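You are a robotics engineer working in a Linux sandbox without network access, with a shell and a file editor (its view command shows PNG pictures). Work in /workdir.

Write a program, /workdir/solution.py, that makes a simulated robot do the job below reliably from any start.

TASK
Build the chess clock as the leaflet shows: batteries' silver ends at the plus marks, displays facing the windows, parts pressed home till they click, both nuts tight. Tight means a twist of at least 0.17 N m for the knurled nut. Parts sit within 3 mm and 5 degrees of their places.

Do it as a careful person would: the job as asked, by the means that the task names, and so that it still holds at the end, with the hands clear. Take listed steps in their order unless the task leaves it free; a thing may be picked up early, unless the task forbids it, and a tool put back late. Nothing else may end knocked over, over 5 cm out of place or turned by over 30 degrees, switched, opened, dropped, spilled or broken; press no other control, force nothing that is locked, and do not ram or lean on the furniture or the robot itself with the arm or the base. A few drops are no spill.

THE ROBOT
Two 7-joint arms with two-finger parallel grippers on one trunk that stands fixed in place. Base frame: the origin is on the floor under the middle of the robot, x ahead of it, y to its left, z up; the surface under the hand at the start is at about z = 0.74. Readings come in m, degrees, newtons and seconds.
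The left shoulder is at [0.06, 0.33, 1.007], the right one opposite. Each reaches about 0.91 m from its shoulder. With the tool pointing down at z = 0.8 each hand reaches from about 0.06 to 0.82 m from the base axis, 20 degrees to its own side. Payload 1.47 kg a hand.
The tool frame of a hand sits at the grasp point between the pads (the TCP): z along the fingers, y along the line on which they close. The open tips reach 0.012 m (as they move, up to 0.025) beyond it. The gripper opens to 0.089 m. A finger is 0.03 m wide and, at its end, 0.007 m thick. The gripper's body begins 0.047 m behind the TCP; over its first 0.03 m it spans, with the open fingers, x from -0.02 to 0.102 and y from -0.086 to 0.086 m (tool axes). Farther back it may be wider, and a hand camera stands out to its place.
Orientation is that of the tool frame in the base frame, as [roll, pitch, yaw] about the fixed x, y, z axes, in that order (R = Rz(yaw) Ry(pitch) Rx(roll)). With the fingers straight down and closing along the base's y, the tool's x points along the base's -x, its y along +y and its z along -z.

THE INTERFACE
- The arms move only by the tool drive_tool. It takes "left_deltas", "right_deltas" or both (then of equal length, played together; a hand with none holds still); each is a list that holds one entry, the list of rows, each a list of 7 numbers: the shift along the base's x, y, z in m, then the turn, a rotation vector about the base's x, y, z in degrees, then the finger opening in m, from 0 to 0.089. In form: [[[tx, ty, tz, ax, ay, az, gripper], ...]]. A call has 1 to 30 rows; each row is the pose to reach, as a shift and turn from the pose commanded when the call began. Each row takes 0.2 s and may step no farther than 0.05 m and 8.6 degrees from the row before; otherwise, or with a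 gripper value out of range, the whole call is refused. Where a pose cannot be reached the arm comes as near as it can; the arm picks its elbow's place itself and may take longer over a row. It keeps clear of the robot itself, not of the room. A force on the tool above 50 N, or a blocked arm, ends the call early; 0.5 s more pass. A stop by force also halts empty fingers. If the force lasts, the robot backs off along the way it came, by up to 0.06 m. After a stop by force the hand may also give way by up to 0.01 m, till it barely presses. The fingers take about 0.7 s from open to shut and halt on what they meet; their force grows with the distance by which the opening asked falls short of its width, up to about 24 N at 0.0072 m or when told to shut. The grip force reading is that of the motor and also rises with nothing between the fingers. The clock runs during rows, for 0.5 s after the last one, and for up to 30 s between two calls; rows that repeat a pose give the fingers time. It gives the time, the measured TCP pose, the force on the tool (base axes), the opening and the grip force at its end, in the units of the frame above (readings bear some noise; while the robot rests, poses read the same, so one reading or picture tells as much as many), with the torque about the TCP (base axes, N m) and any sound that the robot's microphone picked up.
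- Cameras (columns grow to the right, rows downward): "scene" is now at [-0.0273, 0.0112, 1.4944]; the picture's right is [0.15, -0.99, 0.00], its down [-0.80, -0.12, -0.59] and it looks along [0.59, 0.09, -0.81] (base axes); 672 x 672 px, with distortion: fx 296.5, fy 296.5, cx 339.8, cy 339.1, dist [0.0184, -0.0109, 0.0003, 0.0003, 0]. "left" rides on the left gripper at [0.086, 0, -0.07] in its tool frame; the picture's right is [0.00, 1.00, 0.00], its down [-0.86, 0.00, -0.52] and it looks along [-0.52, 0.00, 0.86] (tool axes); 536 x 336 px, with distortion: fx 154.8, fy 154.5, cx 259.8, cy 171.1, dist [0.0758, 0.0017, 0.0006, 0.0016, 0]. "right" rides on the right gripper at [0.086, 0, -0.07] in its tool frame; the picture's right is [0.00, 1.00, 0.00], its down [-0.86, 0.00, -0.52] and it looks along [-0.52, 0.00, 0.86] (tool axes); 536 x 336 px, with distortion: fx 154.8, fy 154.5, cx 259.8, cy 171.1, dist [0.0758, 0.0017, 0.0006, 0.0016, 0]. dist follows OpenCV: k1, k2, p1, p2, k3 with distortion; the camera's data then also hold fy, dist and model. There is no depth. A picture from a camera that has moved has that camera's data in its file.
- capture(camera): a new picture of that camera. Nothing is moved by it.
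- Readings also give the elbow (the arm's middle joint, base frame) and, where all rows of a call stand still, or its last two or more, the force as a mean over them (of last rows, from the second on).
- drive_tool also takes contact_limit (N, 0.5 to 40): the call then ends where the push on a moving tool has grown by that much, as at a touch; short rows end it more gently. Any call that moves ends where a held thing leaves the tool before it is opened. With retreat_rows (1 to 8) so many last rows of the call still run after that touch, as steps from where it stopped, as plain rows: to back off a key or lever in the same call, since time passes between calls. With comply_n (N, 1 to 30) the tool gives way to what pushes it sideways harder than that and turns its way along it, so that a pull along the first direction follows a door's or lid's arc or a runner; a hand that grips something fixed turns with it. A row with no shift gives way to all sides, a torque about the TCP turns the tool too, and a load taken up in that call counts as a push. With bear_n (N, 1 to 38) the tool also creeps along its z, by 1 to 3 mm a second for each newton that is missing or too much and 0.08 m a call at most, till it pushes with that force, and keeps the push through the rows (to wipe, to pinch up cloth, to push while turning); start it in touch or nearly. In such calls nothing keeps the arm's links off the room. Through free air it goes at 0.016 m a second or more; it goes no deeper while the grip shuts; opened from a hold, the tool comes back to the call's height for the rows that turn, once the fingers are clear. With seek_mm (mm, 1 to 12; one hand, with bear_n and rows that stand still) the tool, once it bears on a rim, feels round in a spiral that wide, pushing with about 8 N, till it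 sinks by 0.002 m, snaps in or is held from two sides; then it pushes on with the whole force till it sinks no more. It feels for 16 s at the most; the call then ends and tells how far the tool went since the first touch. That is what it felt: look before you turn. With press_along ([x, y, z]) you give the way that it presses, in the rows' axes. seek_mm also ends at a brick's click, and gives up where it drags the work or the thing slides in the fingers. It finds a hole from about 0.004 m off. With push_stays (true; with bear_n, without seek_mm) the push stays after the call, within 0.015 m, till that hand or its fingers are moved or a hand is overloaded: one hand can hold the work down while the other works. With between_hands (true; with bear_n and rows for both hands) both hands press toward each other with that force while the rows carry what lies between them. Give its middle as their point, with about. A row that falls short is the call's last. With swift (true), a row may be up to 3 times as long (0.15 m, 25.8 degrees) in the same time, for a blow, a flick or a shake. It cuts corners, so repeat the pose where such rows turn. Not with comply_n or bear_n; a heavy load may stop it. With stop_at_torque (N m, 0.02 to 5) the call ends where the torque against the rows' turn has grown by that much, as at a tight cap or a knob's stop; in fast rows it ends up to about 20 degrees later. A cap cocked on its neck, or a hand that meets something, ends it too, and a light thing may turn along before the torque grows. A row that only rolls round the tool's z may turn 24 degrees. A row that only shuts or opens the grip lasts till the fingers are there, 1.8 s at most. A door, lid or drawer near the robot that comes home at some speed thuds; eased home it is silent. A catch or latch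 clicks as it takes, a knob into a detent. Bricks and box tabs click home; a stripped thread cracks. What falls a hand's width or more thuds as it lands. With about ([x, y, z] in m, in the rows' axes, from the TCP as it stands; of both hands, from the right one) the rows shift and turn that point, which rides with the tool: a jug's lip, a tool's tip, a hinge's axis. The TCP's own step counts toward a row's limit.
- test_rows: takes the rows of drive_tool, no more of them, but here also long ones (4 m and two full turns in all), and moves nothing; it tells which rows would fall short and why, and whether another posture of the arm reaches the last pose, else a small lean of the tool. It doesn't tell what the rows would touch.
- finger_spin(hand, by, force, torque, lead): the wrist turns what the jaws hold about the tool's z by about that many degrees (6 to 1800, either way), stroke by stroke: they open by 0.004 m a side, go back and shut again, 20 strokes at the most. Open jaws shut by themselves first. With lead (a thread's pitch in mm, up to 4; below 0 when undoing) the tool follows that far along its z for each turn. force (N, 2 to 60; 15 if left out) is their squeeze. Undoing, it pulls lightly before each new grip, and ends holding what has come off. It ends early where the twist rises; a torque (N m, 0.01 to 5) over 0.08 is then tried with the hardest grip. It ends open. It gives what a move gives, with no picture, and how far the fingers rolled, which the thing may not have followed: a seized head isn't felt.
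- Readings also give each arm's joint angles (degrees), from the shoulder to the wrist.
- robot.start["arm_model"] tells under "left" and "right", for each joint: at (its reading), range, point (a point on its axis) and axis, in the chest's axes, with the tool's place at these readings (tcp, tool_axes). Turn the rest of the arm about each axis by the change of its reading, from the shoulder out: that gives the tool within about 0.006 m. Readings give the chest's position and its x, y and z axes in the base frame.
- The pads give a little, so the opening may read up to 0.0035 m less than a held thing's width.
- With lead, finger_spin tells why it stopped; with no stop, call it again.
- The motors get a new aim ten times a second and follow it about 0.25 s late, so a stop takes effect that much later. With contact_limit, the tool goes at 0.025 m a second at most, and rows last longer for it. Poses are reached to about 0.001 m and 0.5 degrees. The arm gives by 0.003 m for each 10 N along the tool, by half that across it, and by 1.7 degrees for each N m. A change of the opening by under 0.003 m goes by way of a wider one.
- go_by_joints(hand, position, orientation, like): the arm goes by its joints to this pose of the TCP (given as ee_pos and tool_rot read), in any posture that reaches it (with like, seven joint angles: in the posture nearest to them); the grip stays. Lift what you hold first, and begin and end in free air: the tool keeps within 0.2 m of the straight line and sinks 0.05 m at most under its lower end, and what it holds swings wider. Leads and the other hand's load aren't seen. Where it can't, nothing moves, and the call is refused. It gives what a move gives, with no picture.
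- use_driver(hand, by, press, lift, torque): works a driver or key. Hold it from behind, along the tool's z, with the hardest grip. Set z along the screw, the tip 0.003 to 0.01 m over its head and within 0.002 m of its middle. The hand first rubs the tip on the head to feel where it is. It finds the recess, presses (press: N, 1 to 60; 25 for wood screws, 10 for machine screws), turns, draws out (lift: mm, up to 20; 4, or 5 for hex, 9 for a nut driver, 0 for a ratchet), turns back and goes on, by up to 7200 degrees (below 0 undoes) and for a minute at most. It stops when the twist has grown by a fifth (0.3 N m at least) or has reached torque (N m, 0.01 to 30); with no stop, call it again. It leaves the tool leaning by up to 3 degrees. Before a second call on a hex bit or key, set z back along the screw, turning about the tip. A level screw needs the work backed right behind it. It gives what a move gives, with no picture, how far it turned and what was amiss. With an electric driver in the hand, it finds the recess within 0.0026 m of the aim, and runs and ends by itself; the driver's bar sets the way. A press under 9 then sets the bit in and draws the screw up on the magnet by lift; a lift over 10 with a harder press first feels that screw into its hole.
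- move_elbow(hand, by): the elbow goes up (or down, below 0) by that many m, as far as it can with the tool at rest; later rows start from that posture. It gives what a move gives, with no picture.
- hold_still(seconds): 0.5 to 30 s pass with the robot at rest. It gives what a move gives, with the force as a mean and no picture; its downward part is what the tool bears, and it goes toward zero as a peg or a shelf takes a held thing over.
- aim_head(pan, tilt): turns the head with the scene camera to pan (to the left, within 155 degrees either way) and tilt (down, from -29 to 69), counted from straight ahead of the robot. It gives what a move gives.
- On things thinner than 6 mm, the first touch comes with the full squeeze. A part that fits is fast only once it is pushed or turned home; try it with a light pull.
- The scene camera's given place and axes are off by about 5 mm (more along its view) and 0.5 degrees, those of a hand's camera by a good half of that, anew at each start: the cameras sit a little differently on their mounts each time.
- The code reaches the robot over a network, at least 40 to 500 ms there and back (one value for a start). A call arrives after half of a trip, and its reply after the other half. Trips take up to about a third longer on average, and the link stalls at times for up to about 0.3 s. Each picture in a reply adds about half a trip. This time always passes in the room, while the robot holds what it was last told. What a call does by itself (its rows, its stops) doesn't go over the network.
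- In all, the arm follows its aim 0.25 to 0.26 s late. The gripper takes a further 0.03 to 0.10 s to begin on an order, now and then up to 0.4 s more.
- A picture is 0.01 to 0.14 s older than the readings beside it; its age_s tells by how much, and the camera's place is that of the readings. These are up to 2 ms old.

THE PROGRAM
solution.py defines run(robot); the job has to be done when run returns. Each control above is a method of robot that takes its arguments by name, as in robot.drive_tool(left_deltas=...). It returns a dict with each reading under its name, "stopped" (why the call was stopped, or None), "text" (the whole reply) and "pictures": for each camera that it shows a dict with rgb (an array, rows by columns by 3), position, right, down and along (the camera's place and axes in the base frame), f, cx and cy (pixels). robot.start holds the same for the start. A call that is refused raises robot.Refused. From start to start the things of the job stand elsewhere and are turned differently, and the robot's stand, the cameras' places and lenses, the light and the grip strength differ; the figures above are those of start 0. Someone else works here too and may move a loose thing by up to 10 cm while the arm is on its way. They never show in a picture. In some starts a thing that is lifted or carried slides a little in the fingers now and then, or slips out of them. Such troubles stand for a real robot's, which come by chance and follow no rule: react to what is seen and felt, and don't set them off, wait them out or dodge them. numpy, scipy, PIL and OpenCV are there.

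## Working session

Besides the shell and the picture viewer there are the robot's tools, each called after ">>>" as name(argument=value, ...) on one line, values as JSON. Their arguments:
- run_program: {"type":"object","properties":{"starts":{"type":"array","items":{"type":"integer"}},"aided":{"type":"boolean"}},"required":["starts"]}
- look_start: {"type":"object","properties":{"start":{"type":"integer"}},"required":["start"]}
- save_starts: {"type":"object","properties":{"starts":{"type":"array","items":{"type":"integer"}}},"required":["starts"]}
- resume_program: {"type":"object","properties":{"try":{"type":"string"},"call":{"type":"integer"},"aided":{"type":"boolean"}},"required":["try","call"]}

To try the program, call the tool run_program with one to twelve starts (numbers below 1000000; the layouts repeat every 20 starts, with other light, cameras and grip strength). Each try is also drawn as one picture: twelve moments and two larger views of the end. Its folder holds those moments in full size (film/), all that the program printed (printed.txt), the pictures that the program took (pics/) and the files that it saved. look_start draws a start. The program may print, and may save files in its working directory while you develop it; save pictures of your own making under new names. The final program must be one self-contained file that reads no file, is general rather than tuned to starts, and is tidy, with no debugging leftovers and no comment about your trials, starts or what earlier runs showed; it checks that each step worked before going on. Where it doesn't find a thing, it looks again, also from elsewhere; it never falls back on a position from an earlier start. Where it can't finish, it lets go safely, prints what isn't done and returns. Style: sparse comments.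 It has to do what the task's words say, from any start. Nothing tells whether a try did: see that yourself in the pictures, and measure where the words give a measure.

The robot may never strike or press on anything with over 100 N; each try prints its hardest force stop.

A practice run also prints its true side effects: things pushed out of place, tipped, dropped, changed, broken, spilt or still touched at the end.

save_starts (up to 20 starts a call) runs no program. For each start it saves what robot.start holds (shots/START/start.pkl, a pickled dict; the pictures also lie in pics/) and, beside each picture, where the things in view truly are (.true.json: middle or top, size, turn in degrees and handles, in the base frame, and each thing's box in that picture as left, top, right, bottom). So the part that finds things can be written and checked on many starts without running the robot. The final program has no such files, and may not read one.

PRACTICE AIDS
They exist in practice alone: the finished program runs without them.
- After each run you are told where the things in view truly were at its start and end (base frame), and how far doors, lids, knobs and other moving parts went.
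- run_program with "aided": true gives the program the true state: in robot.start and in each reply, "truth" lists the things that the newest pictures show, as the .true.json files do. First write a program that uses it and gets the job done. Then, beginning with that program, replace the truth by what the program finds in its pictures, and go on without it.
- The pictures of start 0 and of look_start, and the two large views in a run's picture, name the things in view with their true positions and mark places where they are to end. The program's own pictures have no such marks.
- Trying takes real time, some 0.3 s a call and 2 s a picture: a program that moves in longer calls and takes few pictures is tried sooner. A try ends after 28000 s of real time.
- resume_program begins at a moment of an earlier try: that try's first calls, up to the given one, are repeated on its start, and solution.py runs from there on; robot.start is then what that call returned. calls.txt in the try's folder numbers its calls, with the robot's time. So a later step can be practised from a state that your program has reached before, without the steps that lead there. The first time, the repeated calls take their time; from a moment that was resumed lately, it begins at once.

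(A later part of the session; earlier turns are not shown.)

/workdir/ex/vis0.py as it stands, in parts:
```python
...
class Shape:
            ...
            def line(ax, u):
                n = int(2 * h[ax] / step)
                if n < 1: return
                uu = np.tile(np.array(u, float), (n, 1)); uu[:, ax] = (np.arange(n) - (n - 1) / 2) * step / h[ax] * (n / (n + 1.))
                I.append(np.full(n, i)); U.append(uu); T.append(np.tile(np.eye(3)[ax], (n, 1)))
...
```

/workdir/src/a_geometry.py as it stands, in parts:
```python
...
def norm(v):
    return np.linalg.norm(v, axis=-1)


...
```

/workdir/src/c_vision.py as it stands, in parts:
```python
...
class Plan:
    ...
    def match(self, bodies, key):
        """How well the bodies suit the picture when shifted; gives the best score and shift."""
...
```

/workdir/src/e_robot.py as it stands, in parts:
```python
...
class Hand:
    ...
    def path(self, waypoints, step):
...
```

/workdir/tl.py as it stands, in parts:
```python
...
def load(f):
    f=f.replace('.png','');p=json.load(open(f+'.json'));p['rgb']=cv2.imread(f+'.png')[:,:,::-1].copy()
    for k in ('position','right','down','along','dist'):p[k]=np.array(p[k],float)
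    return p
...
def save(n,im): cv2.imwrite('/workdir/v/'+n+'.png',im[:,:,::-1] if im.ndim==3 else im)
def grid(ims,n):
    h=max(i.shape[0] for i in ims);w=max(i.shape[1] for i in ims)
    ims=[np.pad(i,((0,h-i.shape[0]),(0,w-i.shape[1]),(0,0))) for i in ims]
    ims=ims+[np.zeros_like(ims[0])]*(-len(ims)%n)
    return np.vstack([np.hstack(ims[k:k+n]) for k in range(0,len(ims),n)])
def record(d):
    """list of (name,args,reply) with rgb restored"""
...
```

View /workdir/v/a.png

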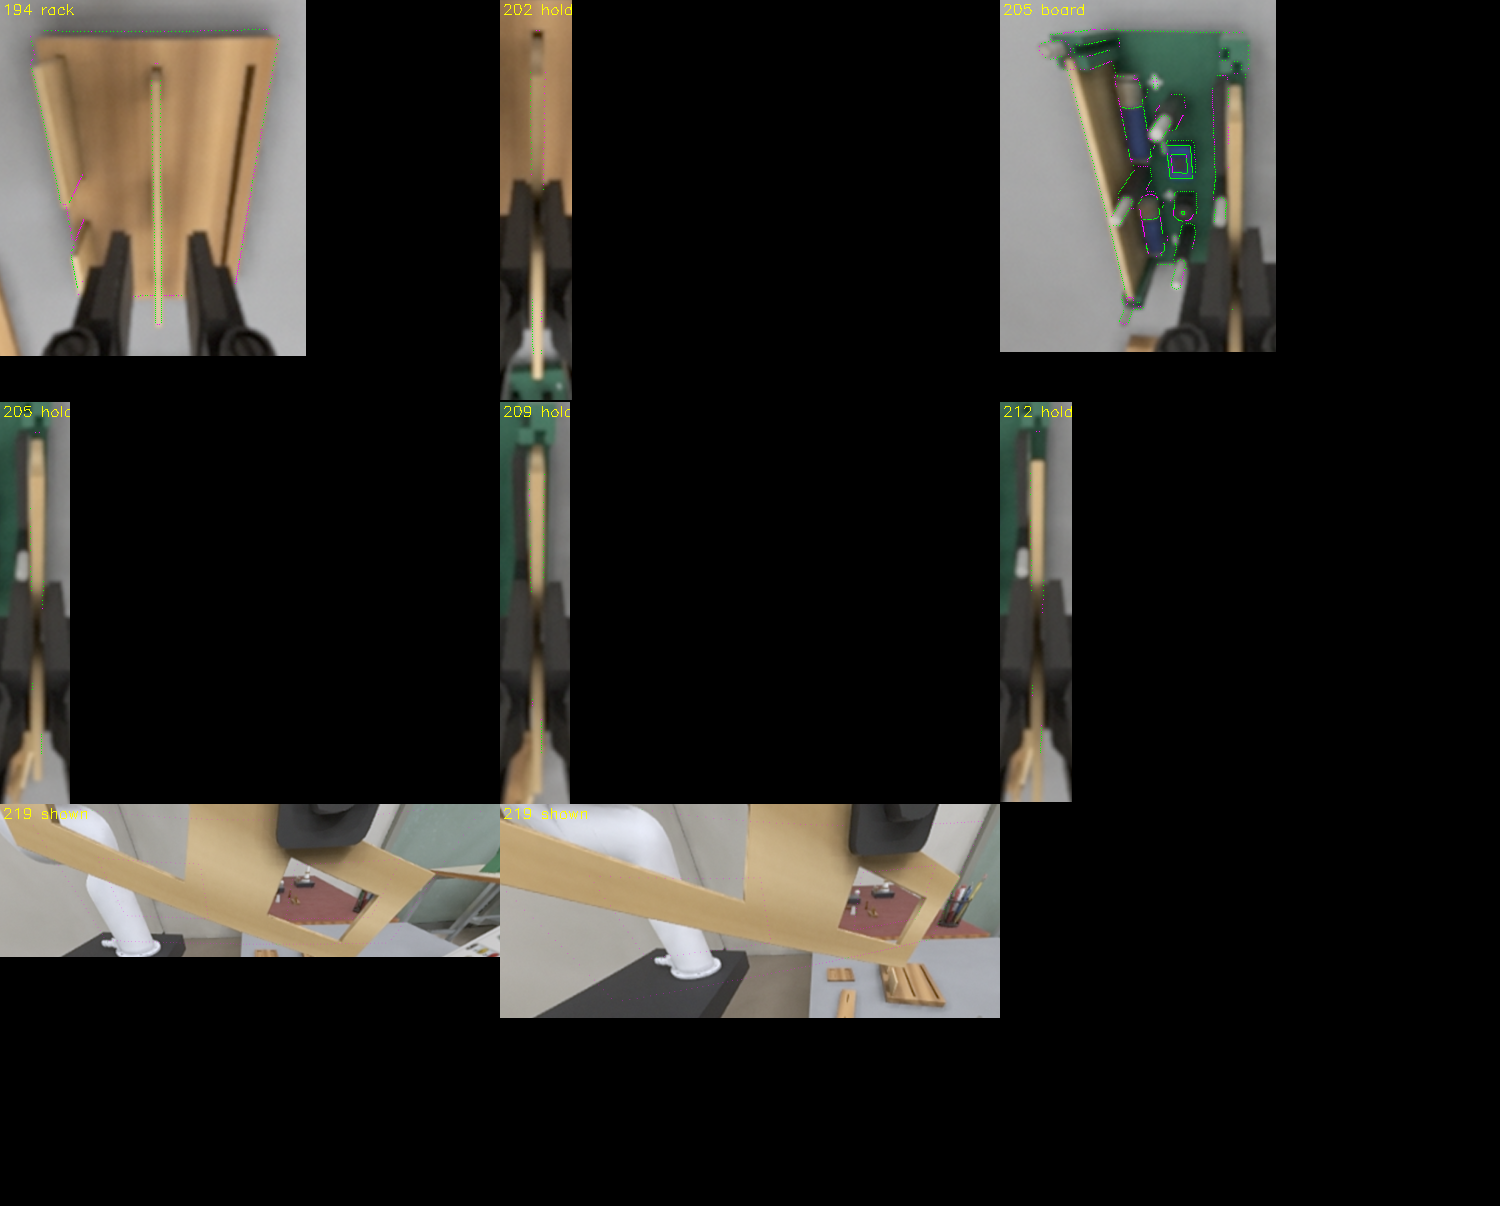

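```bash
cd /workdir && cat tl.py | head -60; cat ex/slides.py | head -20; cat > ex/tq.py <<'E'
import sys,re,glob;sys.path[:0]=['/workdir','/workdir/ex']
import numpy as np,pickle
def recs(d):
    f=open(d+'/record.pkl','rb');o=[]
    try:
        while 1:o.append(pickle.load(f))
    except EOFError:return o
for d in sorted(glob.glob('keep/01[34]/*')):
    R=recs(d);cur=None;k=0
    for l in open(d+'/log.txt'):
        m=re.match(r'\[(\d+)\] PLAN (\w+ ?\w*)',l)
        if m:cur=m[2];k=0
        m=re.match(r'\[(\d+)\] touch (.*)',l)
        if m and cur in('window panel','long panel') and k<1:
            k+=1;n=int(m[1]);a,o=R[n][1:];s='left' if 'left_deltas' in a else 'right';p=R[n-1][2]
            print(d[-8:],cur,m[2].split()[2],'before',p[s+'_ft_torque'],'after',o[s+'_ft_torque'],o[s+'_ft_force'],[x for x in o['text'].split('\n') if 'mean' in x][:1])
E
python3 ex/tq.py
```

```text
import pickle,json,cv2,numpy as np,glob,os
def ray(p,u,v):
    K=np.array([[p['f'],0,p['cx']],[0,p['fy'],p['cy']],[0,0,1.]])
    xy=cv2.undistortPointsIter(np.array([[[u,v]]],float),K,np.array(p['dist'],float),None,None,(3,50,1e-9))[0,0]
    d=xy[0]*np.array(p['right'])+xy[1]*np.array(p['down'])+np.array(p['along'])
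    return d/np.linalg.norm(d)
def atz(p,u,v,z):
    d=ray(p,u,v);o=np.array(p['position']);return o+d*(z-o[2])/d[2]
def tri(obs):
    A=np.zeros((3,3));b=np.zeros(3)
    for p,u,v in obs:
        d=ray(p,u,v);M=np.eye(3)-np.outer(d,d);A+=M;b+=M@np.array(p['position'])
    return np.linalg.solve(A,b)
def proj(p,P):
    P=np.asarray(P,float)-np.array(p['position'])
    z=P@np.array(p['along']);x=P@np.array(p['right'])/z;y=P@np.array(p['down'])/z
    k1,k2,p1,p2,k3=p['dist'];r2=x*x+y*y;k=1+k1*r2+k2*r2*r2
    return np.stack([(x*k+2*p1*x*y+p2*(r2+2*x*x))*p['f']+p['cx'],(y*k+p1*(r2+2*y*y)+2*p2*x*y)*p['fy']+p['cy']],-1)
def load(f):
    f=f.replace('.png','');p=json.load(open(f+'.json'));p['rgb']=cv2.imread(f+'.png')[:,:,::-1].copy()
    for k in ('position','right','down','along','dist'):p[k]=np.array(p[k],float)
    return p
def start(s): return pickle.load(open(f'/workdir/shots/{s}/start.pkl','rb'))
def warp(p,o,ex,ey,w,h,res):
    I,J=np.meshgrid(np.arange(int(h/res))*res,np.arange(int(w/res))*res,indexing='ij')
    uv=proj(p,np.array(o)+J[...,None]*np.array(ex)+I[...,None]*np.array(ey)).astype('f')
    return cv2.remap(p['rgb'],uv[...,0],uv[...,1],cv2.INTER_CUBIC)
def save(n,im): cv2.imwrite('/workdir/v/'+n+'.png',im[:,:,::-1] if im.ndim==3 else im)
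def grid(ims,n):
    h=max(i.shape[0] for i in ims);w=max(i.shape[1] for i in ims)
    ims=[np.pad(i,((0,h-i.shape[0]),(0,w-i.shape[1]),(0,0))) for i in ims]
    ims=ims+[np.zeros_like(ims[0])]*(-len(ims)%n)
    return np.vstack([np.hstack(ims[k:k+n]) for k in range(0,len(ims),n)])
def record(d):
    """list of (name,args,reply) with rgb restored"""
    out=[];f=open(d+'/record.pkl','rb')
    try:
        while True: out.append(pickle.load(f))
    except EOFError: pass
    for c in('left','right','scene'):
        fs=sorted(glob.glob(f'{d}/pics/*_{c}.png'),key=lambda s:int(os.path.basename(s).split('_')[0]))
        ps=[o['pictures'][c] for n,a,o in out if c in o['pictures']]
        if len(fs)!=len(ps): print('PIC COUNT',c,len(fs),len(ps))
        for p,x in zip(ps,fs): p['rgb']=cv2.imread(x)[:,:,::-1].copy()
    return out
def src(*names):
    return ''.join(open(f).read() for f in sorted(glob.glob('/workdir/src/*.py')) if not names or os.path.basename(f)[0] in names[0])
def overlay(G,view,bodies,others=(),k=3,crop=True,pad=14,reach=2):
    pts,g,off,w=G['find_edges'](view,bodies,others,reach)
    im=cv2.resize(np.clip(view.image*(150/view.grey),0,255),None,fx=k,fy=k,interpolation=cv2.INTER_CUBIC)
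    im=(255*(np.clip(im,0,255)/255)**.75).astype(np.uint8)
    uv=view.pixels(pts) if len(pts) else np.zeros((0,2))
    for (u,v),o,ww in zip(uv,off,w):
        c=(0,255,0) if abs(o)<.8 and ww>.15 else (255,0,255)
        cv2.circle(im,(int(round((u+.5)*k-.5)),int(round((v+.5)*k-.5))),0 if k<5 else 1,c,-1)
    if crop:
        uv=view.pixels(np.concatenate([G['carry'](T,s.corners) for s,T in bodies]))
        lo=np.clip(uv.min(0)-pad,0,np.array(view.image.shape[1::-1])-10).astype(int)*k;hi=np.maximum(uv.max(0)+pad,10).astype(int)*k
        im=im[lo[1]:hi[1],lo[0]:hi[0]]
    return im
import sys,pickle;sys.path[:0]=['/workdir']
import numpy as np
from scipy.spatial.transform import Rotation as R
def recs(d):
    f=open(d+'/record.pkl','rb')
    try:
        while True: yield pickle.load(f)
    except EOFError: pass
if __name__=='__main__':
  for d in sys.argv[1:]:
    st={};last={};out=[];tc=0;t0=0
    for i,(n,a,o) in enumerate(recs(d)):
        for h in('left','right'):
            if st.get(h+'_grip_force',0)>10 and st[h+'_width']>.002 and h+'_deltas' in a: tc+=o['t']-st['t']
        st.update(o)
        if o.get('stopped') and 'left the tool' in o['stopped']: out.append(f'{i}:DROP(t={o["t"]:.0f},carried {tc:.0f})')
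        if n!='capture':continue
        for h in('left','right'):
            if st[h+'_grip_force']<10 or st[h+'_width']<.002: last.pop(h,0);continue
            M=R.from_euler('xyz',st[h+'_tool_rot'],degrees=True).as_matrix()
3_start0 long panel 44.21 before [0.02, -0.01, 0.01] after [-0.01, 0.07, 0.07] [-1.8, -0.3, 0.4] ['left_mean force: [-1.14, 0.04, 0.0]']
3_start0 window panel 49.25 before [-0.01, 0.03, -0.01] after [0.02, 0.0, -0.01] [-0.5, 0.0, 0.1] []
_start15 long panel 48.35 before [0.01, 0.02, -0.06] after [-0.01, 0.03, -0.01] [-0.6, -0.5, -0.5] []
_start15 window panel 44.24 before [0.0, -0.01, -0.01] after [-0.01, 0.01, 0.0] [0.4, -0.7, -1.0] ['left_mean force: [-0.27, -0.24, -0.1]']
_start13 long panel 43.43 before [0.05, 0.04, 0.01] after [0.03, -0.02, 0.0] [-0.2, -0.1, 0.1] ['left_mean force: [-0.05, -0.1, 0.08]']
_start13 window panel 43.59 before [0.0, 0.0, 0.02] after [-0.02, 0.0, 0.03] [-0.2, 0.4, -0.1] ['left_mean force: [0.01, -0.38, -0.29]']
_start19 long panel 44.06 before [0.01, -0.02, -0.01] after [0.02, -0.02, 0.0] [0.5, 1.1, -0.1] ['left_mean force: [0.01, 0.07, -0.24]']
_start19 window panel 43.93 before [0.03, -0.02, 0.01] after [0.11, -0.01, 0.0] [-0.5, 0.7, 0.4] ['left_mean force: [0.06, 0.49, 1.21]']
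4_start2 long panel 43.71 before [-0.02, 0.03, 0.01] after [0.04, -0.04, -0.01] [-0.5, -0.1, -0.4] ['left_mean force: [-0.07, -0.13, -0.11]']
4_start2 window panel 44.92 before [-0.01, 0.01, -0.02] after [0.19, -0.04, -0.01] [0.6, -1.1, 1.8] ['left_mean force: [0.23, -0.86, 1.86]']
4_start3 long panel 43.31 before [-0.01, 0.01, -0.01] after [0.0, 0.02, 0.0] [-0.2, -0.3, 0.1] ['left_mean force: [0.22, -0.12, -0.23]']
4_start3 window panel 44.30 before [0.0, -0.02, 0.02] after [-0.01, -0.02, 0.04] [0.2, 0.1, 0.1] ['left_mean force: [-0.06, 0.11, -0.03]']
4_start8 long panel 43.58 before [0.01, 0.03, -0.02] after [-0.01, 0.02, -0.01] [0.1, -0.3, 0.5] ['left_mean force: [0.29, 0.11, -0.21]']
4_start9 long panel 44.28 before [0.01, 0.01, -0.02] after [0.03, 0.0, -0.01] [0.3, -0.2, -0.3] ['left_mean force: [0.92, -0.04, -0.09]']
4_start9 window panel 44.96 before [-0.03, -0.01, 0.01] after [0.04, 0.03, -0.03] [0.5, -0.6, 1.1] []
```

```bash
cd /workdir; f(){ grep -v "settled\|contact_limit': 6} F[^ ]* [^ ]* [^ ]* w[0-9.]* $" | sed 's/the force on the tool changed.*/CONTACT/; s/out of reach, approached as far as the arm can/OOR/' | cut -c1-$1; }; for s in 7; do echo "== $s"; sed -n '/PLAN buzzer/,$p' keep/014/014_start$s/log.txt | grep -v "shown\|option" | f 210 | head -24; done; echo == 12; sed -n '/PLAN battery/,$p' keep/014/014_start12/log.txt | f 210 | head -9
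```

```text
== 7
[48] PLAN buzzer 4.36 ('right', 0.031, array([  0.71,  -0.04,   0.77, 216.31,   6.93,  -4.  ]), '-8.74 0.00 32.93 0.00 172.00 0.00')
[50] track buzzer 1.0 144 -0.15 -0.02 0.00 0.00 0.00 -1.11
[53]   between 0.17 145 3.05 0.38 0.00 0.00 0.00 0.06
TROUBLE buzzer: it is not between the fingers
[54] PLAN buzzer 4.36 ('right', 0.031, array([  0.71,  -0.04,   0.77, 215.2 ,   6.85,  -4.13]), '-8.74 0.00 32.93 0.00 172.00 0.00')
[56] track buzzer 0.02 145 -0.42 -0.81 0.00 0.00 0.00 0.00
TROUBLE buzzer: it is not where it was
[59] track board 0.87 1164 -0.03 -0.02 0.00 0.00 0.00 -0.07
[59] track battery 0.8 180 0.22 -0.31 0.00 0.00 0.00 -0.01
[59] track black button 1.0 165 -0.09 -0.04 0.00 0.00 0.00 -0.00
[59] track white button 0.9 164 0.30 -0.40 0.00 0.00 0.00 -0.00
[59] found buzzer 0.94 [0.653 0.017] 0 0
[59] looked [ 0.6811 -0.0416] missing []
[59] PLAN buzzer 3.16 ('left', 0.031, array([  0.65,   0.02,   0.77, 207.87,  -0.  ,   0.  ]), '0.00 0.00 32.48 -0.00 -180.00 -0.00')
[64] track board 0.88 1055 0.07 -0.56 0.00 0.00 0.00 0.13
[64] track buzzer 0.99 149 -0.10 -0.54 0.00 0.00 0.00 -0.32
[64] track white button 0.98 170 -0.15 -0.30 0.00 0.00 0.00 -0.00
[67]   between 0.71 143 -0.23 -0.04 0.00 0.00 0.00 -3.38
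[68] gripped buzzer 0.0151 [ 0.4863 -0.2035 -0.3646] [1.3, 0.0, 0.5]
[70] hold buzzer 0.63 70 [-0.1 -0.2 -0.6] [-0.   -0.01 -0.  ] true-est [-0.   0.5  0.1]
   [71] drive_ l {} F[0.4, -0.3, 0.4] w0.0151 left hand OOR: row 5 (row 5: joint 1 at its end (1 is at the shoulder); short by 0.029 m and 0.0 degrees)
TROUBLE buzzer: the left hand did not arrive: out of reach
[72] hold buzzer 0.69 62 [-0.1 -0.1  0.5] [ 0.    0.01 -0.  ] true-est [0.4 0.1 0.4]
   [73] drive_ l {} F[-0.2, 0.3, -0.1] w0.0151 left hand OOR: row 1 (row 1: joint 1 at its end (1 is at the shoulder); short by 0.023 m and 0.0 degrees)
== 12
[103] PLAN battery 7.52 ('left', 0.03, array([  0.59,   0.36,   0.77, 141.66,  -9.32, -13.  ]), '-8.93 0.00 29.09 0.00 164.00 0.00')
[107] track battery 0.76 183 -0.18 0.10 0.00 0.00 0.00 -0.00
[110]   between 0.7 183 -0.04 0.49 0.00 0.00 0.00 1.37
[111] gripped battery 0.0138 [ 0.1875 -0.4996  0.452 ] [0.7, -0.2, -0.3]
[113] hold battery 0.87 90 [-0.3  0.6  0.4] [ 0.    0.05 -0.01] true-est [ 0.6 -0.8 -0.6]
   [114] drive_ l {} F[-0.2, -0.9, 0.0] w0.0138 left hand OOR: row 21 (row 21: joint 1 at its end (1 is at the shoulder); short by 0.011 m and 4.0 degrees)
TROUBLE battery: the left hand did not arrive: out of reach
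   [115] drive_ l {} F[0.1, -0.3, 0.1] w0.0138 left hand OOR: row 2 (row 2: joint 1 at its end (1 is at the shoulder); short by 0.011 m and 0.0 degrees)
Traceback (most recent call last):
```

```bash
cd /workdir && cat > ex/jj.py <<'E'
import sys,re,glob;sys.path[:0]=['/workdir','/workdir/ex']
import numpy as np
from slides import recs
R=list(recs('keep/014/014_start7'));m=R[0][2]['arm_model']
for s in ('left','right'):
  print(s,{k:np.round(v,3).tolist() for k,v in m[s].items()})
for d,ns in(('7',(59,63,68,69,71,73)),('12',(106,112,114,115)),('16',(290,292,294))):
    R=list(recs('keep/014/014_start'+d))
    for n in ns:
        o=R[n][2]
        if 'left_ee_pos' in o:print(d,n,o['left_ee_pos'],o['left_tool_rot'],o['left_joint angles'],o['left_elbow'])
print(R[294][2]['text'][:700])
E
python3 ex/jj.py; grep -c "out of reach" keep/01[234]/*/log.txt | grep -v ":0"
```

```text
keep/012/012_start0/log.txt:1
keep/014/014_start12/log.txt:5
keep/014/014_start16/log.txt:9
keep/014/014_start3/log.txt:1
keep/014/014_start7/log.txt:8Traceback (most recent call last):
  File "/workdir/ex/jj.py", line 6, in <module>
    print(s,{k:np.round(v,3).tolist() for k,v in m[s].items()})
               ~~~~~~~~^^^^^
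    return _wrapfunc(a, 'round', decimals=decimals, out=out)
    return _wrapit(obj, method, *args, **kwds)
    result = getattr(arr, method)(*args, **kwds)
numpy._core._exceptions._UFuncOutputCastingError: Cannot cast ufunc 'multiply' output from dtype('float64') to dtype('bool') with casting rule 'same_kind'
```

```bash
cd /workdir && sed -i "s/for s in ('left','right'):/for s in ('left',):/; s/print(s,{k:np.round.*/print(s,m[s]);print(m['right']['range'])/" ex/jj.py && python3 ex/jj.py | cut -c1-1100; grep "out of reach" keep/012/012_start0/log.txt keep/014/014_start3/log.txt | cut -c1-260; grep -h "out of reach" keep/014/014_start16/log.txt | head -3 | cut -c1-260
```

```text
left {'at': [53.24, -10.34, -23.81, 113.84, -4.28, 75.68, -149.17], 'range': [[-175.0, 175.0], [-116.0, 118.0], [-175.0, 175.0], [-3.0, 181.0], [-175.0, 175.0], [-95.0, 178.0], [-175.0, 175.0]], 'point': [[0.06, 0.33, 0.0], [0.06, 0.33, 0.0], [0.0285, 0.3721, 0.2882], [0.0738, 0.347, 0.2969], [0.3781, 0.172, 0.287], [0.3781, 0.172, 0.287], [0.4433, 0.133, 0.19]], 'axis': [[0.0, 0.0, -1.0], [0.8012, 0.5984, 0.0], [0.1074, -0.1438, -0.9838], [0.4954, 0.8656, -0.0724], [-0.8319, 0.4968, 0.2475], [0.5127, 0.8586, -0.0001], [0.0002, 0.0, 1.0]], 'slides': [False, False, False, False, False, False, False], 'tcp': [0.4433, 0.133, 0.0402], 'tool_axes': [[-1.0, 0.0002, 0.0002], [0.0002, 1.0, 0.0], [-0.0002, 0.0, -1.0]]}
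[[-175.0, 175.0], [-116.0, 118.0], [-175.0, 175.0], [-3.0, 181.0], [-175.0, 175.0], [-95.0, 178.0], [-175.0, 175.0]]
7 63 [0.6531, 0.0168, 0.8319] [-180.0, -0.2, 0.1] [174.5, -68.0, -112.9, 65.0, -60.2, 80.2, 52.4] [0.3442, 0.308, 1.0975]
7 68 [0.6523, 0.0158, 0.7721] [180.0, -0.2, -0.4] [174.5, -72.6, -115.4, 66.7, -63.3, 74.9, 53.3] [0.3493, 0.3064, 1.0709]
7 69 [0.6526, 0.0163, 0.7914] [180.0, -0.2, -0.4] [174.3, -71.1, -114.4, 66.4, -62.4, 76.6, 52.9] [0.3508, 0.3084, 1.0804]
7 71 [0.6522, 0.0158, 0.9112] [180.0, -0.2, -0.4] [175.3, -73.3, -91.2, 57.0, -75.4, 97.9, 52.7] [0.3435, 0.2982, 1.0894]
7 73 [0.6524, 0.0161, 0.9171] [180.0, -0.2, -0.4] [175.6, -72.8, -91.1, 56.2, -75.1, 98.4, 52.4] [0.3433, 0.3001, 1.0945]
12 106 [0.591, 0.3547, 0.8301] [180.0, -15.8, -35.7] [109.0, -41.1, -111.5, 122.2, -46.4, 37.1, -11.1] [0.1735, 0.5116, 1.2142]
12 112 [0.591, 0.3548, 0.7906] [180.0, -15.8, -35.7] [113.5, -44.2, -118.2, 122.1, -51.8, 33.0, -8.2] [0.1916, 0.514, 1.2002]
12 114 [0.656, 0.068, 0.8766] [-178.1, -13.6, 79.1] [175.8, -72.2, -98.3, 58.5, -79.5, 102.9, 131.5] [0.3415, 0.2987, 1.0873]
12 115 [0.6569, 0.0704, 0.8895] [-178.3, -13.4, 79.1] [175.5, -74.0, -92.7, 57.8, -84.0, 106.5, 131.2] [0.3481, 0.2974, 1.086]
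16 290 [0.621, 0.3376, 0.8099] [-179.9, 0.1, 72.5] [120.8, -80.1, -90.5, 99.8, -80.3, 87.8, 112.9] [0.253, 0.5516, 1.0582]
16 292 [0.621, 0.3374, 0.81] [-179.8, -0.4, 72.5] [121.0, -79.9, -90.7, 99.8, -80.4, 88.0, 113.1] [0.2527, 0.5507, 1.0592]
16 294 [0.5801, -0.0471, 0.9114] [180.0, -0.6, -3.9] [175.2, -73.7, -87.4, 69.9, -76.0, 97.6, 62.6] [0.342, 0.3004, 1.0913]
t: 628.6
left_ee_pos: [0.5801, -0.0471, 0.9114]
left_tool_rot: [180.0, -0.6, -3.9]
left_ft_force: [-0.6, 0.5, -0.8]
left_ft_torque: [0.0, -0.02, 0.0]
left_width: 0.0038
left_grip_force: 26.3
left_joint angles: [175.2, -73.7, -87.4, 69.9, -76.0, 97.6, 62.6]
left_elbow: [0.342, 0.3004, 1.0913]
left hand out of reach, approached as far as the arm can: row 15 (row 15: joint 1 at its end (1 is at the shoulder); short by 0.031 m and 6.0 degrees)
right_ee_pos: [0.3129, -0.5837, 0.9994]
right_tool_rot: [179.9, 0.0, -44.9]
right_ft_force: [-0.2, -0.1, -0.3]
right_ft_torque: [0.0, 0.01, -0.02]
right_width: 0.0401
right_grip_force: 0.0
right_joint angles: [-157.7, 42.9, 127.7, 131.8, -33.4, 79.8, 30.3]
keep/012/012_start0/log.txt:   [162] drive_ l {} F[0.0, 0.4, -0.4] w0.0146 left hand out of reach, approached as far as the arm can: row 4 (row 4: joint 1, 7 at its end (1 is at the shoulder); short by 0.001 m and 5.0 degrees)
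keep/014/014_start3/log.txt:   [228] drive_ l {} F[-0.1, -0.6, 0.4] w0.0042 left hand out of reach, approached as far as the arm can: row 2 (row 2: joint 1 at its end (1 is at the shoulder); short by 0.002 m and 6.0 degrees)
   [127] drive_ l {} F[-0.7, 0.0, -0.4] w0.0412 left hand out of reach, approached as far as the arm can: row 1 (row 1: joint 1 at its end (1 is at the shoulder); short by 0.028 m and 1.0 degrees)
[127] TROUBLE nut the left hand did not arrive: out of reach
   [162] drive_ l {} F[0.0, -0.2, -0.2] w0.0142 left hand out of reach, approached as far as the arm can: row 20 (row 20: joint 1 at its end (1 is at the shoulder); short by 0.013 m and 0.0 degrees)
```

```bash
cd /workdir && cat > ex/jj.py <<'E'
import sys,re,glob;sys.path[:0]=['/workdir','/workdir/ex']
import numpy as np,cv2,tl
from slides import recs
ims=[]
for d in ('7','12','3','13','2','19'):
  for h in('left','right'):
    J=np.array([o[h+'_joint angles']+[o[h+'_elbow'][2]] for n,a,o in recs('keep/014/014_start'+d) if h+'_joint angles' in o and (n=='start' or h+'_deltas' in a and not 'contact_limit' in a)])
    im=np.full((180,600,3),255,np.uint8);cv2.line(im,(0,90),(600,90),(200,200,200))
    for k,c in((0,(255,0,0)),(1,(0,160,0)),(2,(0,0,255)),(4,(0,0,0))):
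        cv2.polylines(im,[np.stack([np.linspace(0,590,len(J)),90-J[:,k]/2],1).astype(np.int32)],0,c)
    cv2.putText(im,f'{d} {h} n={len(J)} elbow min {J[:,7].min():.2f}',(2,12),0,.45,(0,0,0));cv2.rectangle(im,(0,0),(599,179),(0,0,0));ims.append(im)
tl.save('a',tl.grid(ims,2))
E
python3 ex/jj.py
```

```text
(no output)
```

View /workdir/v/a.png

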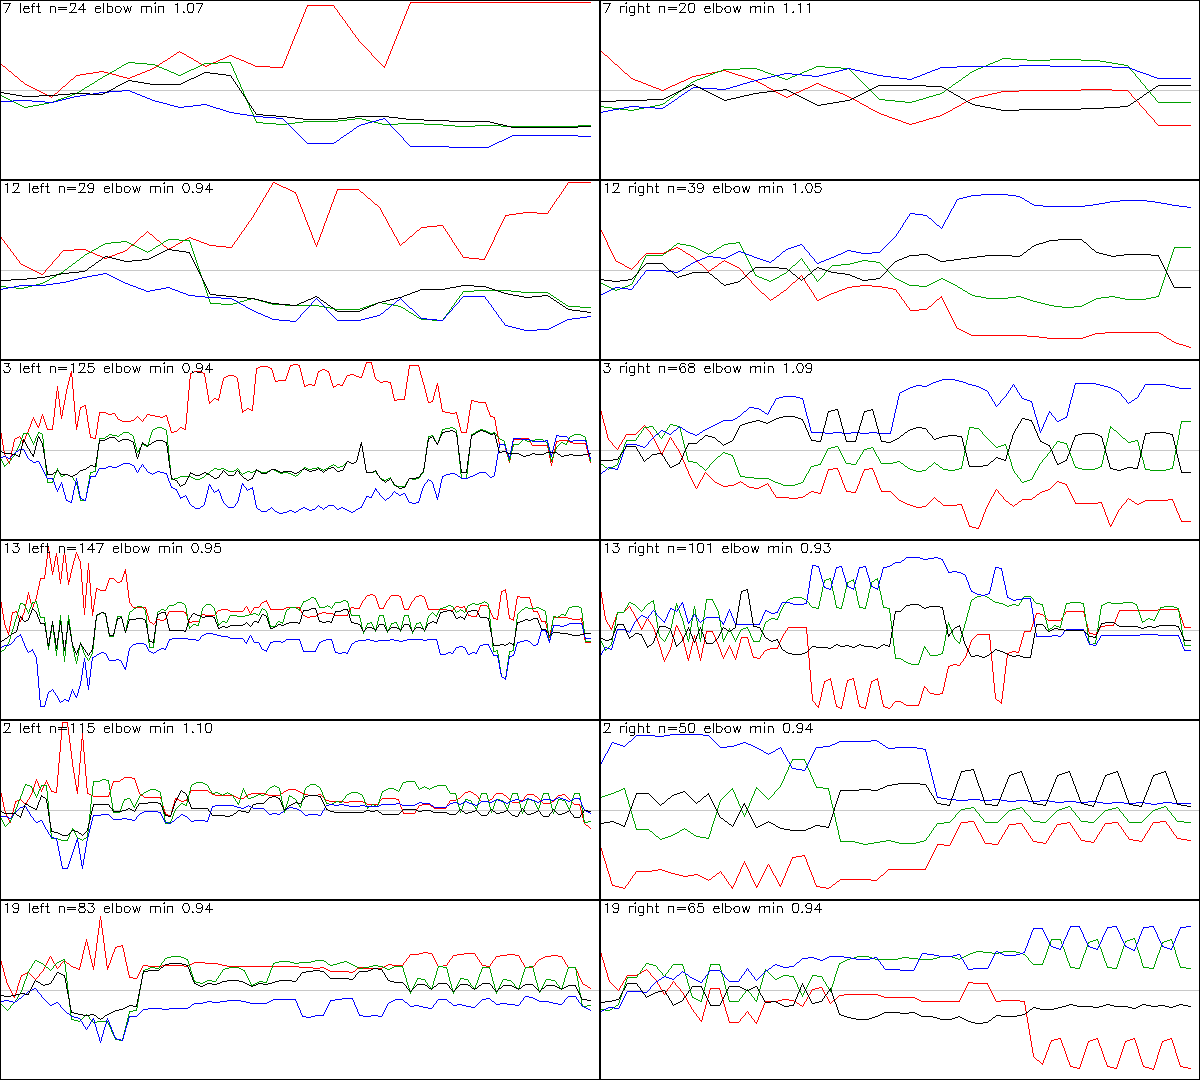

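```bash
cd /workdir; python3 - <<'E'
import re,ast,numpy as np
for s in (1,5,16,13):
  for l in open(f'/workdir/keep/014/014_start{s}/log.txt'):
    m=re.match(r'\[(\d+)\] FELL (.*?) (\{.*\}) from \[(.*)\]',l)
    if m:
        t=ast.literal_eval(m[3]);f=np.array(m[4].split(),float)
        print(s,m[1],m[2],'z',t['centre'][2],'tilt',t.get('tilt'),'d=%.0f'%(1e3*np.linalg.norm((t['centre']-f)[:2])),end=' | ')
    elif 'GONE' in l or 'TROUBLE' in l:print(s,l.strip()[:110],end=' | ')
  print('\n')
print(t)
E
grep -h "above 50\|force on the tool rose\|exceed" keep/014/014_start{1,5}/log.txt | head -3 | cut -c1-300; grep -h -m1 "stops so far" keep/014/014_start{1,5}/log.txt | cut -c1-330;  sed -n '/^\[17[0-9]\]\|\[17[0-9]\] drive/p' keep/014/014_start13/log.txt | cut -c1-200
```

```text
1 66 buzzer z 0.748 tilt 0 d=6 | 1 [83] TROUBLE timer it is not between the fingers | 1 95 yellow button z 0.748 tilt 0 d=122 | 1 117 nut z 0.746 tilt 0 d=0 | 1 141 white button z 0.748 tilt 0 d=89 | 1 [158] TROUBLE battery it is not between the fingers | 1 170 display z 0.762 tilt 0 d=279 | 1 194 red button z 0.748 tilt 90 d=12 | 1 219 nut z 0.747 tilt 180 d=88 | 1 230 black button z 0.748 tilt 180 d=28 | 1 256 display z 0.743 tilt 90 d=10 | 1 279 short panel z 0.765 tilt 0 d=19 | 1 [282] TROUBLE short panel the left hand did not arrive: stopped in row 17 (left hand): the force on the tool p | 1 295 window panel z 0.742 tilt 90 d=24 | 

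5 [56] TROUBLE buzzer it is not between the fingers | 5 69 timer z 0.747 tilt 0 d=1 | 5 94 yellow button z 0.748 tilt 0 d=248 | 5 [126] TROUBLE nut it is not between the fingers | 5 139 white button z 0.748 tilt 0 d=1 | 5 166 battery z 0.747 tilt 15 d=7 | 5 191 display z 0.743 tilt 90 d=14 | 5 214 red button z 0.748 tilt 0 d=3 | 5 239 nut z 0.746 tilt 0 d=4 | 5 264 black button z 0.755 tilt 86 d=31 | 5 288 display z 0.743 tilt 90 d=16 | 5 313 short panel z 0.765 tilt 0 d=1 | 5 [316] TROUBLE short panel the left hand did not arrive: stopped in row 17 (left hand): the force on the tool p | 5 332 window panel z 0.765 tilt 0 d=11 | 5 [337] TROUBLE window panel the left hand did not arrive: stopped in row 3 (left hand): the held thing left the | 

16 62 buzzer z 0.748 tilt 0 d=2 | 16 86 timer z 0.751 tilt 70 d=23 | 16 113 yellow button z 0.748 tilt 0 d=92 | 16 [127] TROUBLE nut the left hand did not arrive: out of reach | 16 140 white button z 0.748 tilt 0 d=5 | 16 [162] TROUBLE battery the left hand did not arrive: out of reach | 16 [173] TROUBLE display the left hand did not arrive: out of reach | 16 186 red button z 0.748 tilt 0 d=127 | 16 210 nut z 0.752 tilt 90 d=23 | 16 233 black button z 0.748 tilt 180 d=19 | 16 257 display z 0.743 tilt 90 d=33 | 16 279 short panel z 0.765 tilt 0 d=3 | 16 [294] TROUBLE window panel the left hand did not arrive: out of reach | 

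13 TROUBLE display: it has left the fingers | 13 183 display z 0.775 tilt 12 d=4 | 13 TROUBLE window panel: it sticks | 13 TROUBLE window panel: it sticks | 13 TROUBLE window panel: it sticks | 13 TROUBLE top panel: it did not enter | 

{'name': 'display module', 'centre': [0.604, 0.091, 0.775], 'size': [0.052, 0.007, 0.038], 'yaw': -91.0, 'tilt': 12, 'foot_top_z': [0.751, 0.799]}
   [282] drive_ l {} F[-0.1, -0.4, 0.8] w0.0399 stops so far: 1, the hardest at 50 N | stopped in row 17 (left hand): the force on the tool passed its limit at 50 N (the readings are from after the stop); the commanded pose is now the measured one
   [316] drive_ l {} F[-0.7, -0.9, 3.4] w0.0398 stops so far: 1, the hardest at 50 N | stopped in row 17 (left hand): the force on the tool passed its limit at 50 N (the readings are from after the stop); the commanded pose is now the measured one
[171] track stand 0.92 618 -0.04 0.63 0.00 0.00 0.00 0.06
   [172] drive_ l {'contact_limit': 6} F[0.4, -1.2, -0.5] w0.0233 
[172]   settled 0 [ 0.3 -0.6 -0.4] [0.12 0.08 0.01]
   [173] drive_ l {'contact_limit': 6} F[0.3, -1.3, 0.5] w0.0233 
[173]   settled 0 [-0.1 -0.2 -0.4] [0.12 0.08 0.01]
[174]   between 0.92 432 -0.12 -0.19 0.00 0.00 0.00 -0.07
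[175] gripped display 0.0069 [-0.1924  0.0733 -0.3424] [0.0, -0.2, -0.1]
[177] hold display 0.97 58 [-0.1 -0.   0.1] [-0.  0. -0.] true-est [ 0.2  0.1 -0. ]
[179] track board 0.85 1580 0.06 0.16 0.00 0.00 0.00 -0.04
[179] LOST display [0.6043 0.0945 0.8508]
```

```bash
cd /workdir && cat > f <<'E'
#!/bin/bash
grep -v "settled\|contact_limit': [0-9.]*} F[^ ]* [^ ]* [^ ]* w[0-9.]* $" | sed "s/the force on the tool changed.*/CONTACT/; s/out of reach, approached as far as the arm can/OOR/; s/stopped in row \([0-9]*\) ([a-z]* hand)/r\1/; s/{'bear_n': 14, 'seek_mm': 3}/seek/; s/'contact_limit'/cl/; s/ 0.00 0.00 0.00 / /" | cut -c1-${1:-170}
E
chmod +x f; for s in 2 9; do echo == $s; grep -B9 -A0 "did not click" keep/014/014_start$s/log.txt | ./f 260 | tail -7;  grep -A22 "did not click" keep/014/014_start$s/log.txt | ./f 200 | grep "hold\|shown\|seek \|DONE" | head -6; done; echo == 3; grep -B8 "did not enter" keep/014/014_start{3,13}/log.txt -h | ./f 150
```

```text
== 2
[149] track board 0.85 1411 -0.43 -0.27 -0.05
[149] hold battery 0.91 117 [ 0.  -0.2  0.7] [0.   0.04 0.17] true-est [ 1.3  0.6 -1.9]
[150] hover -0.49 -0.48 13.39 0.09 0.03 -0.14
   [151] drive_ l seek F[-0.6, 0.4, 0.9] w0.014 the left tool went since the first touch: [0.0001, -0.0016, -0.0074] | r3: it sank and bears again, or is held from two sides; the commanded pose is now the measured one
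[151] seek 1.48 0.69 2.30 -0.30 0.13 0.35
[152] push 1.49 0.99 0.10 -0.30 -0.07 0.15
TROUBLE battery: it did not click home
[154] hold battery 0.61 108 [-0.  -0.  -0.6] [0.   0.05 0.04] true-est [ 0.9 -0.1 -1.9]
[161]   shown 0.327 156 -2.53 -0.94 0.95 0.01 3.57 0.09
[166] hold battery 0.61 143 [-0.1  0.1 -0.3] [-0.    0.08 -0.01] true-est [ 1.6 -0.4 -2.2]
   [168] drive_ l seek F[-0.2, -0.4, 0.9] w0.014 the left tool went since the first touch: [0.0004, 0.0004, -0.003] | heard: snap | r3: it sank and bears again, or is held from two sides; the commande
[168] seek 1.66 0.59 0.21 0.20 -1.04 -0.06
[171] DONE battery clicks 1 board 635.28 48.30 739.77 0.00 0.00 -1.18 true-est [0.1 0.3 2.2]
== 9
[142] track board 0.91 1425 0.27 -0.04 -0.02
[142] hold battery 0.85 124 [0.  0.2 1. ] [0.   0.08 0.17] true-est [ 1.2 -0.8 -1.3]
[143] hover -0.60 0.10 14.05 0.14 -0.04 0.37
   [144] drive_ l seek F[0.0, -0.5, -1.0] w0.0139 the left tool went since the first touch: [0.0, -0.0018, -0.0076] | r3: it sank and bears again, or is held from two sides; the commanded pose is now the measured one
[144] seek 1.44 0.65 2.05 -0.25 0.66 0.06
[145] push 1.45 0.96 -0.55 -0.25 0.46 -0.05
TROUBLE battery: it did not click home
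[147] hold battery 0.53 146 [-0.1 -0.3 -0.8] [-0.    0.08  0.01] true-est [ 0.6  0.1 -1. ]
[154]   shown 0.382 165 -1.56 -1.18 1.15 -0.01 1.32 -0.02
[159] hold battery 0.69 126 [-0.1 -0.1  0.2] [0.   0.11 0.02] true-est [ 1.   0.2 -1.6]
   [161] drive_ l seek F[-0.4, 0.2, 0.9] w0.0139 the left tool went since the first touch: [-0.0001, -0.0009, -0.0064] | r3: it sank and bears again, or is held from two sides; the commanded pose is n
[161] seek 1.37 0.47 2.61 0.34 -0.13 0.14
[165] DONE battery clicks 1 board 636.70 50.02 740.07 0.00 0.00 0.89 true-est [ 0.1 -0.5  0.9]
== 3
[218] hover -0.22 0.42 52.19 0.10 0.21 -0.09
   [219] drive_ l {cl: 2.5} F[-0.1, -0.1, -0.8] w0.0042 r6: CONTACT
[219] touch -0.92 0.12 49.39 0.10 0.21 -0.09
   [220] drive_ l {'bear_n': 2.5} F[-2.0, 0.2, 4.2] w0.0042 
[220] wiggle -0.01 -0.30 48.39 -0.30 -0.09 -0.19
TROUBLE short panel: it did not enter
--
[257] track board 0.86 1583 -0.13 0.25 -0.12
[257] hold short panel 0.98 99 [0.1 0.5 1.1] [0.01 0.01 0.13] true-est [ 2.4 -0.  -0.9]
   [258] drive_ l {cl: 6} F[-0.3, -0.3, 0.0] w0.0042 r5: CONTACT
[258] hover 0.08 1.38 64.58 -0.00 0.01 -0.05
   [259] drive_ l {cl: 2.5} F[0.0, 0.8, 0.1] w0.0042 r5: CONTACT
[259] touch 0.07 1.58 64.88 -0.00 0.11 -0.05
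   [260] drive_ l {'bear_n': 2.5} F[-1.0, -0.5, 1.0] w0.0042 
[260] wiggle -0.03 0.58 48.88 -0.00 0.01 0.05
TROUBLE short panel: it did not enter
--
[390] hover -0.33 -0.27 15.41 -0.06 0.08 0.09
   [391] drive_ r {cl: 2.5} F[-0.1, -0.8, -0.7] w0.014 r8: CONTACT
[391] touch -0.37 -0.47 10.61 -0.06 -0.02 -0.01
   [392] drive_ r {'bear_n': 2.5} F[-0.7, 0.3, 0.5] w0.014 
[392] wiggle -0.93 0.04 3.71 -0.06 0.08 -0.21
[393] hold top panel 1.0 253 [-0.1  1.1  3.7] [-0.02 -0.11  0.38] true-est [ 0.  -0.4 -0.2]
TROUBLE top panel: it did not enter
```

```bash
cd /workdir && sed -n '/PLAN short/,/DONE top/p' keep/014/014_start3/log.txt | ./f 170 | grep "PLAN\|rack\|between\|hold\|hover\|shown" | head -24; grep "PLAN battery" keep/014/014_start{2,9}/log.txt -h | cut -c1-170; python3 ex/shows.py keep/014/014_start2,keep/014/014_start9 'hold|shown' 142 161 5 300
```

```text
[204] PLAN short panel 1.07 ('left', 0.02, array([  0.55,   0.25,   0.8 , 117.13,   0.  ,   0.  ]), '0.00 0.00 58.55 -0.00 -180.00 -0.00')
[206] track rack 0.84 621 -0.76 0.27 -0.04
[209]   between 0.81 381 0.26 -0.08 -0.03
[212] hold short panel 1.0 91 [ 0.1 -0.2  0.3] [-0.01  0.    0.01] true-est [ 0.3  0.2 -0.8]
[214] track board 0.9 1603 0.23 -0.24 0.20
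[214] hold short panel 0.97 106 [0.1 0.6 0.3] [0.   0.   0.17] true-est [ 0.1 -0.2 -0.3]
[218] hover -0.22 0.42 52.19 0.10 0.21 -0.09
[222] hold short panel 0.96 102 [ 0.1 -0.1  0. ] [-0.    0.    0.11] true-est [-0.   0.3 -1. ]
[229]   shown 0.613 284 -0.36 -0.42 0.59 -0.71 0.37 -0.04
[234] track board 0.91 1567 0.04 0.10 -0.05
[234] hold short panel 0.95 93 [ 0.1 -0.4  0.1] [-0.02  0.    0.15] true-est [ 0.4  0.2 -0.5]
[235] hover -0.04 -0.66 52.08 -0.07 0.09 -0.23
[237] hold short panel 0.96 83 [ 0.   0.2 -0.4] [-0.01 -0.    0.08] true-est [-0.4  0.2  0.4]
[241] track board 0.91 1730 0.00 0.04 -0.09
[241] PLAN short panel 1.06 ('left', 0.02, array([  0.51,   0.35,   0.8 , 105.19,   0.  ,   0.  ]), '0.00 0.00 58.55 -0.00 -180.00 -0.00')
[243] track rack 0.84 384 -1.69 0.24 0.04
[252]   between 0.82 326 2.20 -0.29 0.07
[255] hold short panel 0.84 113 [ 0.1 -0.1  0.1] [-0.    0.   -0.02] true-est [2.  0.5 0. ]
[257] track board 0.86 1583 -0.13 0.25 -0.12
[257] hold short panel 0.98 99 [0.1 0.5 1.1] [0.01 0.01 0.13] true-est [ 2.4 -0.  -0.9]
[258] hover 0.08 1.38 64.58 -0.00 0.01 -0.05
[262] hold short panel 0.96 114 [ 0.1 -0.2  0.4] [0.   0.01 0.07] true-est [ 2.4 -0.4 -1.5]
[269]   shown 0.644 281 -1.96 -0.30 1.48 -0.65 0.18 -0.51
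[274] track board 0.87 1591 0.07 0.26 0.08
[101] PLAN battery 7.41 ('left', 0.03, array([  0.5 ,   0.3 ,   0.77, 163.03,  -5.64, -14.97]), '-8.93 0.00 29.09 0.00 164.00 0.00')
[121] PLAN battery 7.55 ('left', 0.03, array([  0.51,   0.02,   0.77, 152.29,  14.1 ,   7.57]), '8.93 0.00 29.09 -0.00 -164.00 -0.00')
[129] PLAN battery 7.55 ('left', 0.03, array([  0.51,   0.02,   0.77, 151.76,  14.16,   7.45]), '8.93 0.00 29.09 -0.00 -164.00 -0.00')
[138] PLAN battery 7.52 ('left', 0.03, array([  0.46,   0.01,   0.77, 229.99,  -3.07,  15.7 ]), '8.93 0.00 29.09 -0.00 -164.00 -0.00')
[106] PLAN battery 7.33 ('left', 0.03, array([  0.54,   0.47,   0.77, 143.5 ,   5.48,  15.03]), '8.93 -0.00 29.09 178.25 -0.00 -25.05')
[125] PLAN battery 7.49 ('left', 0.03, array([  0.45,   0.06,   0.77, 171.81,  10.89,  11.72]), '8.93 0.00 29.09 -0.00 -164.00 -0.00')
```

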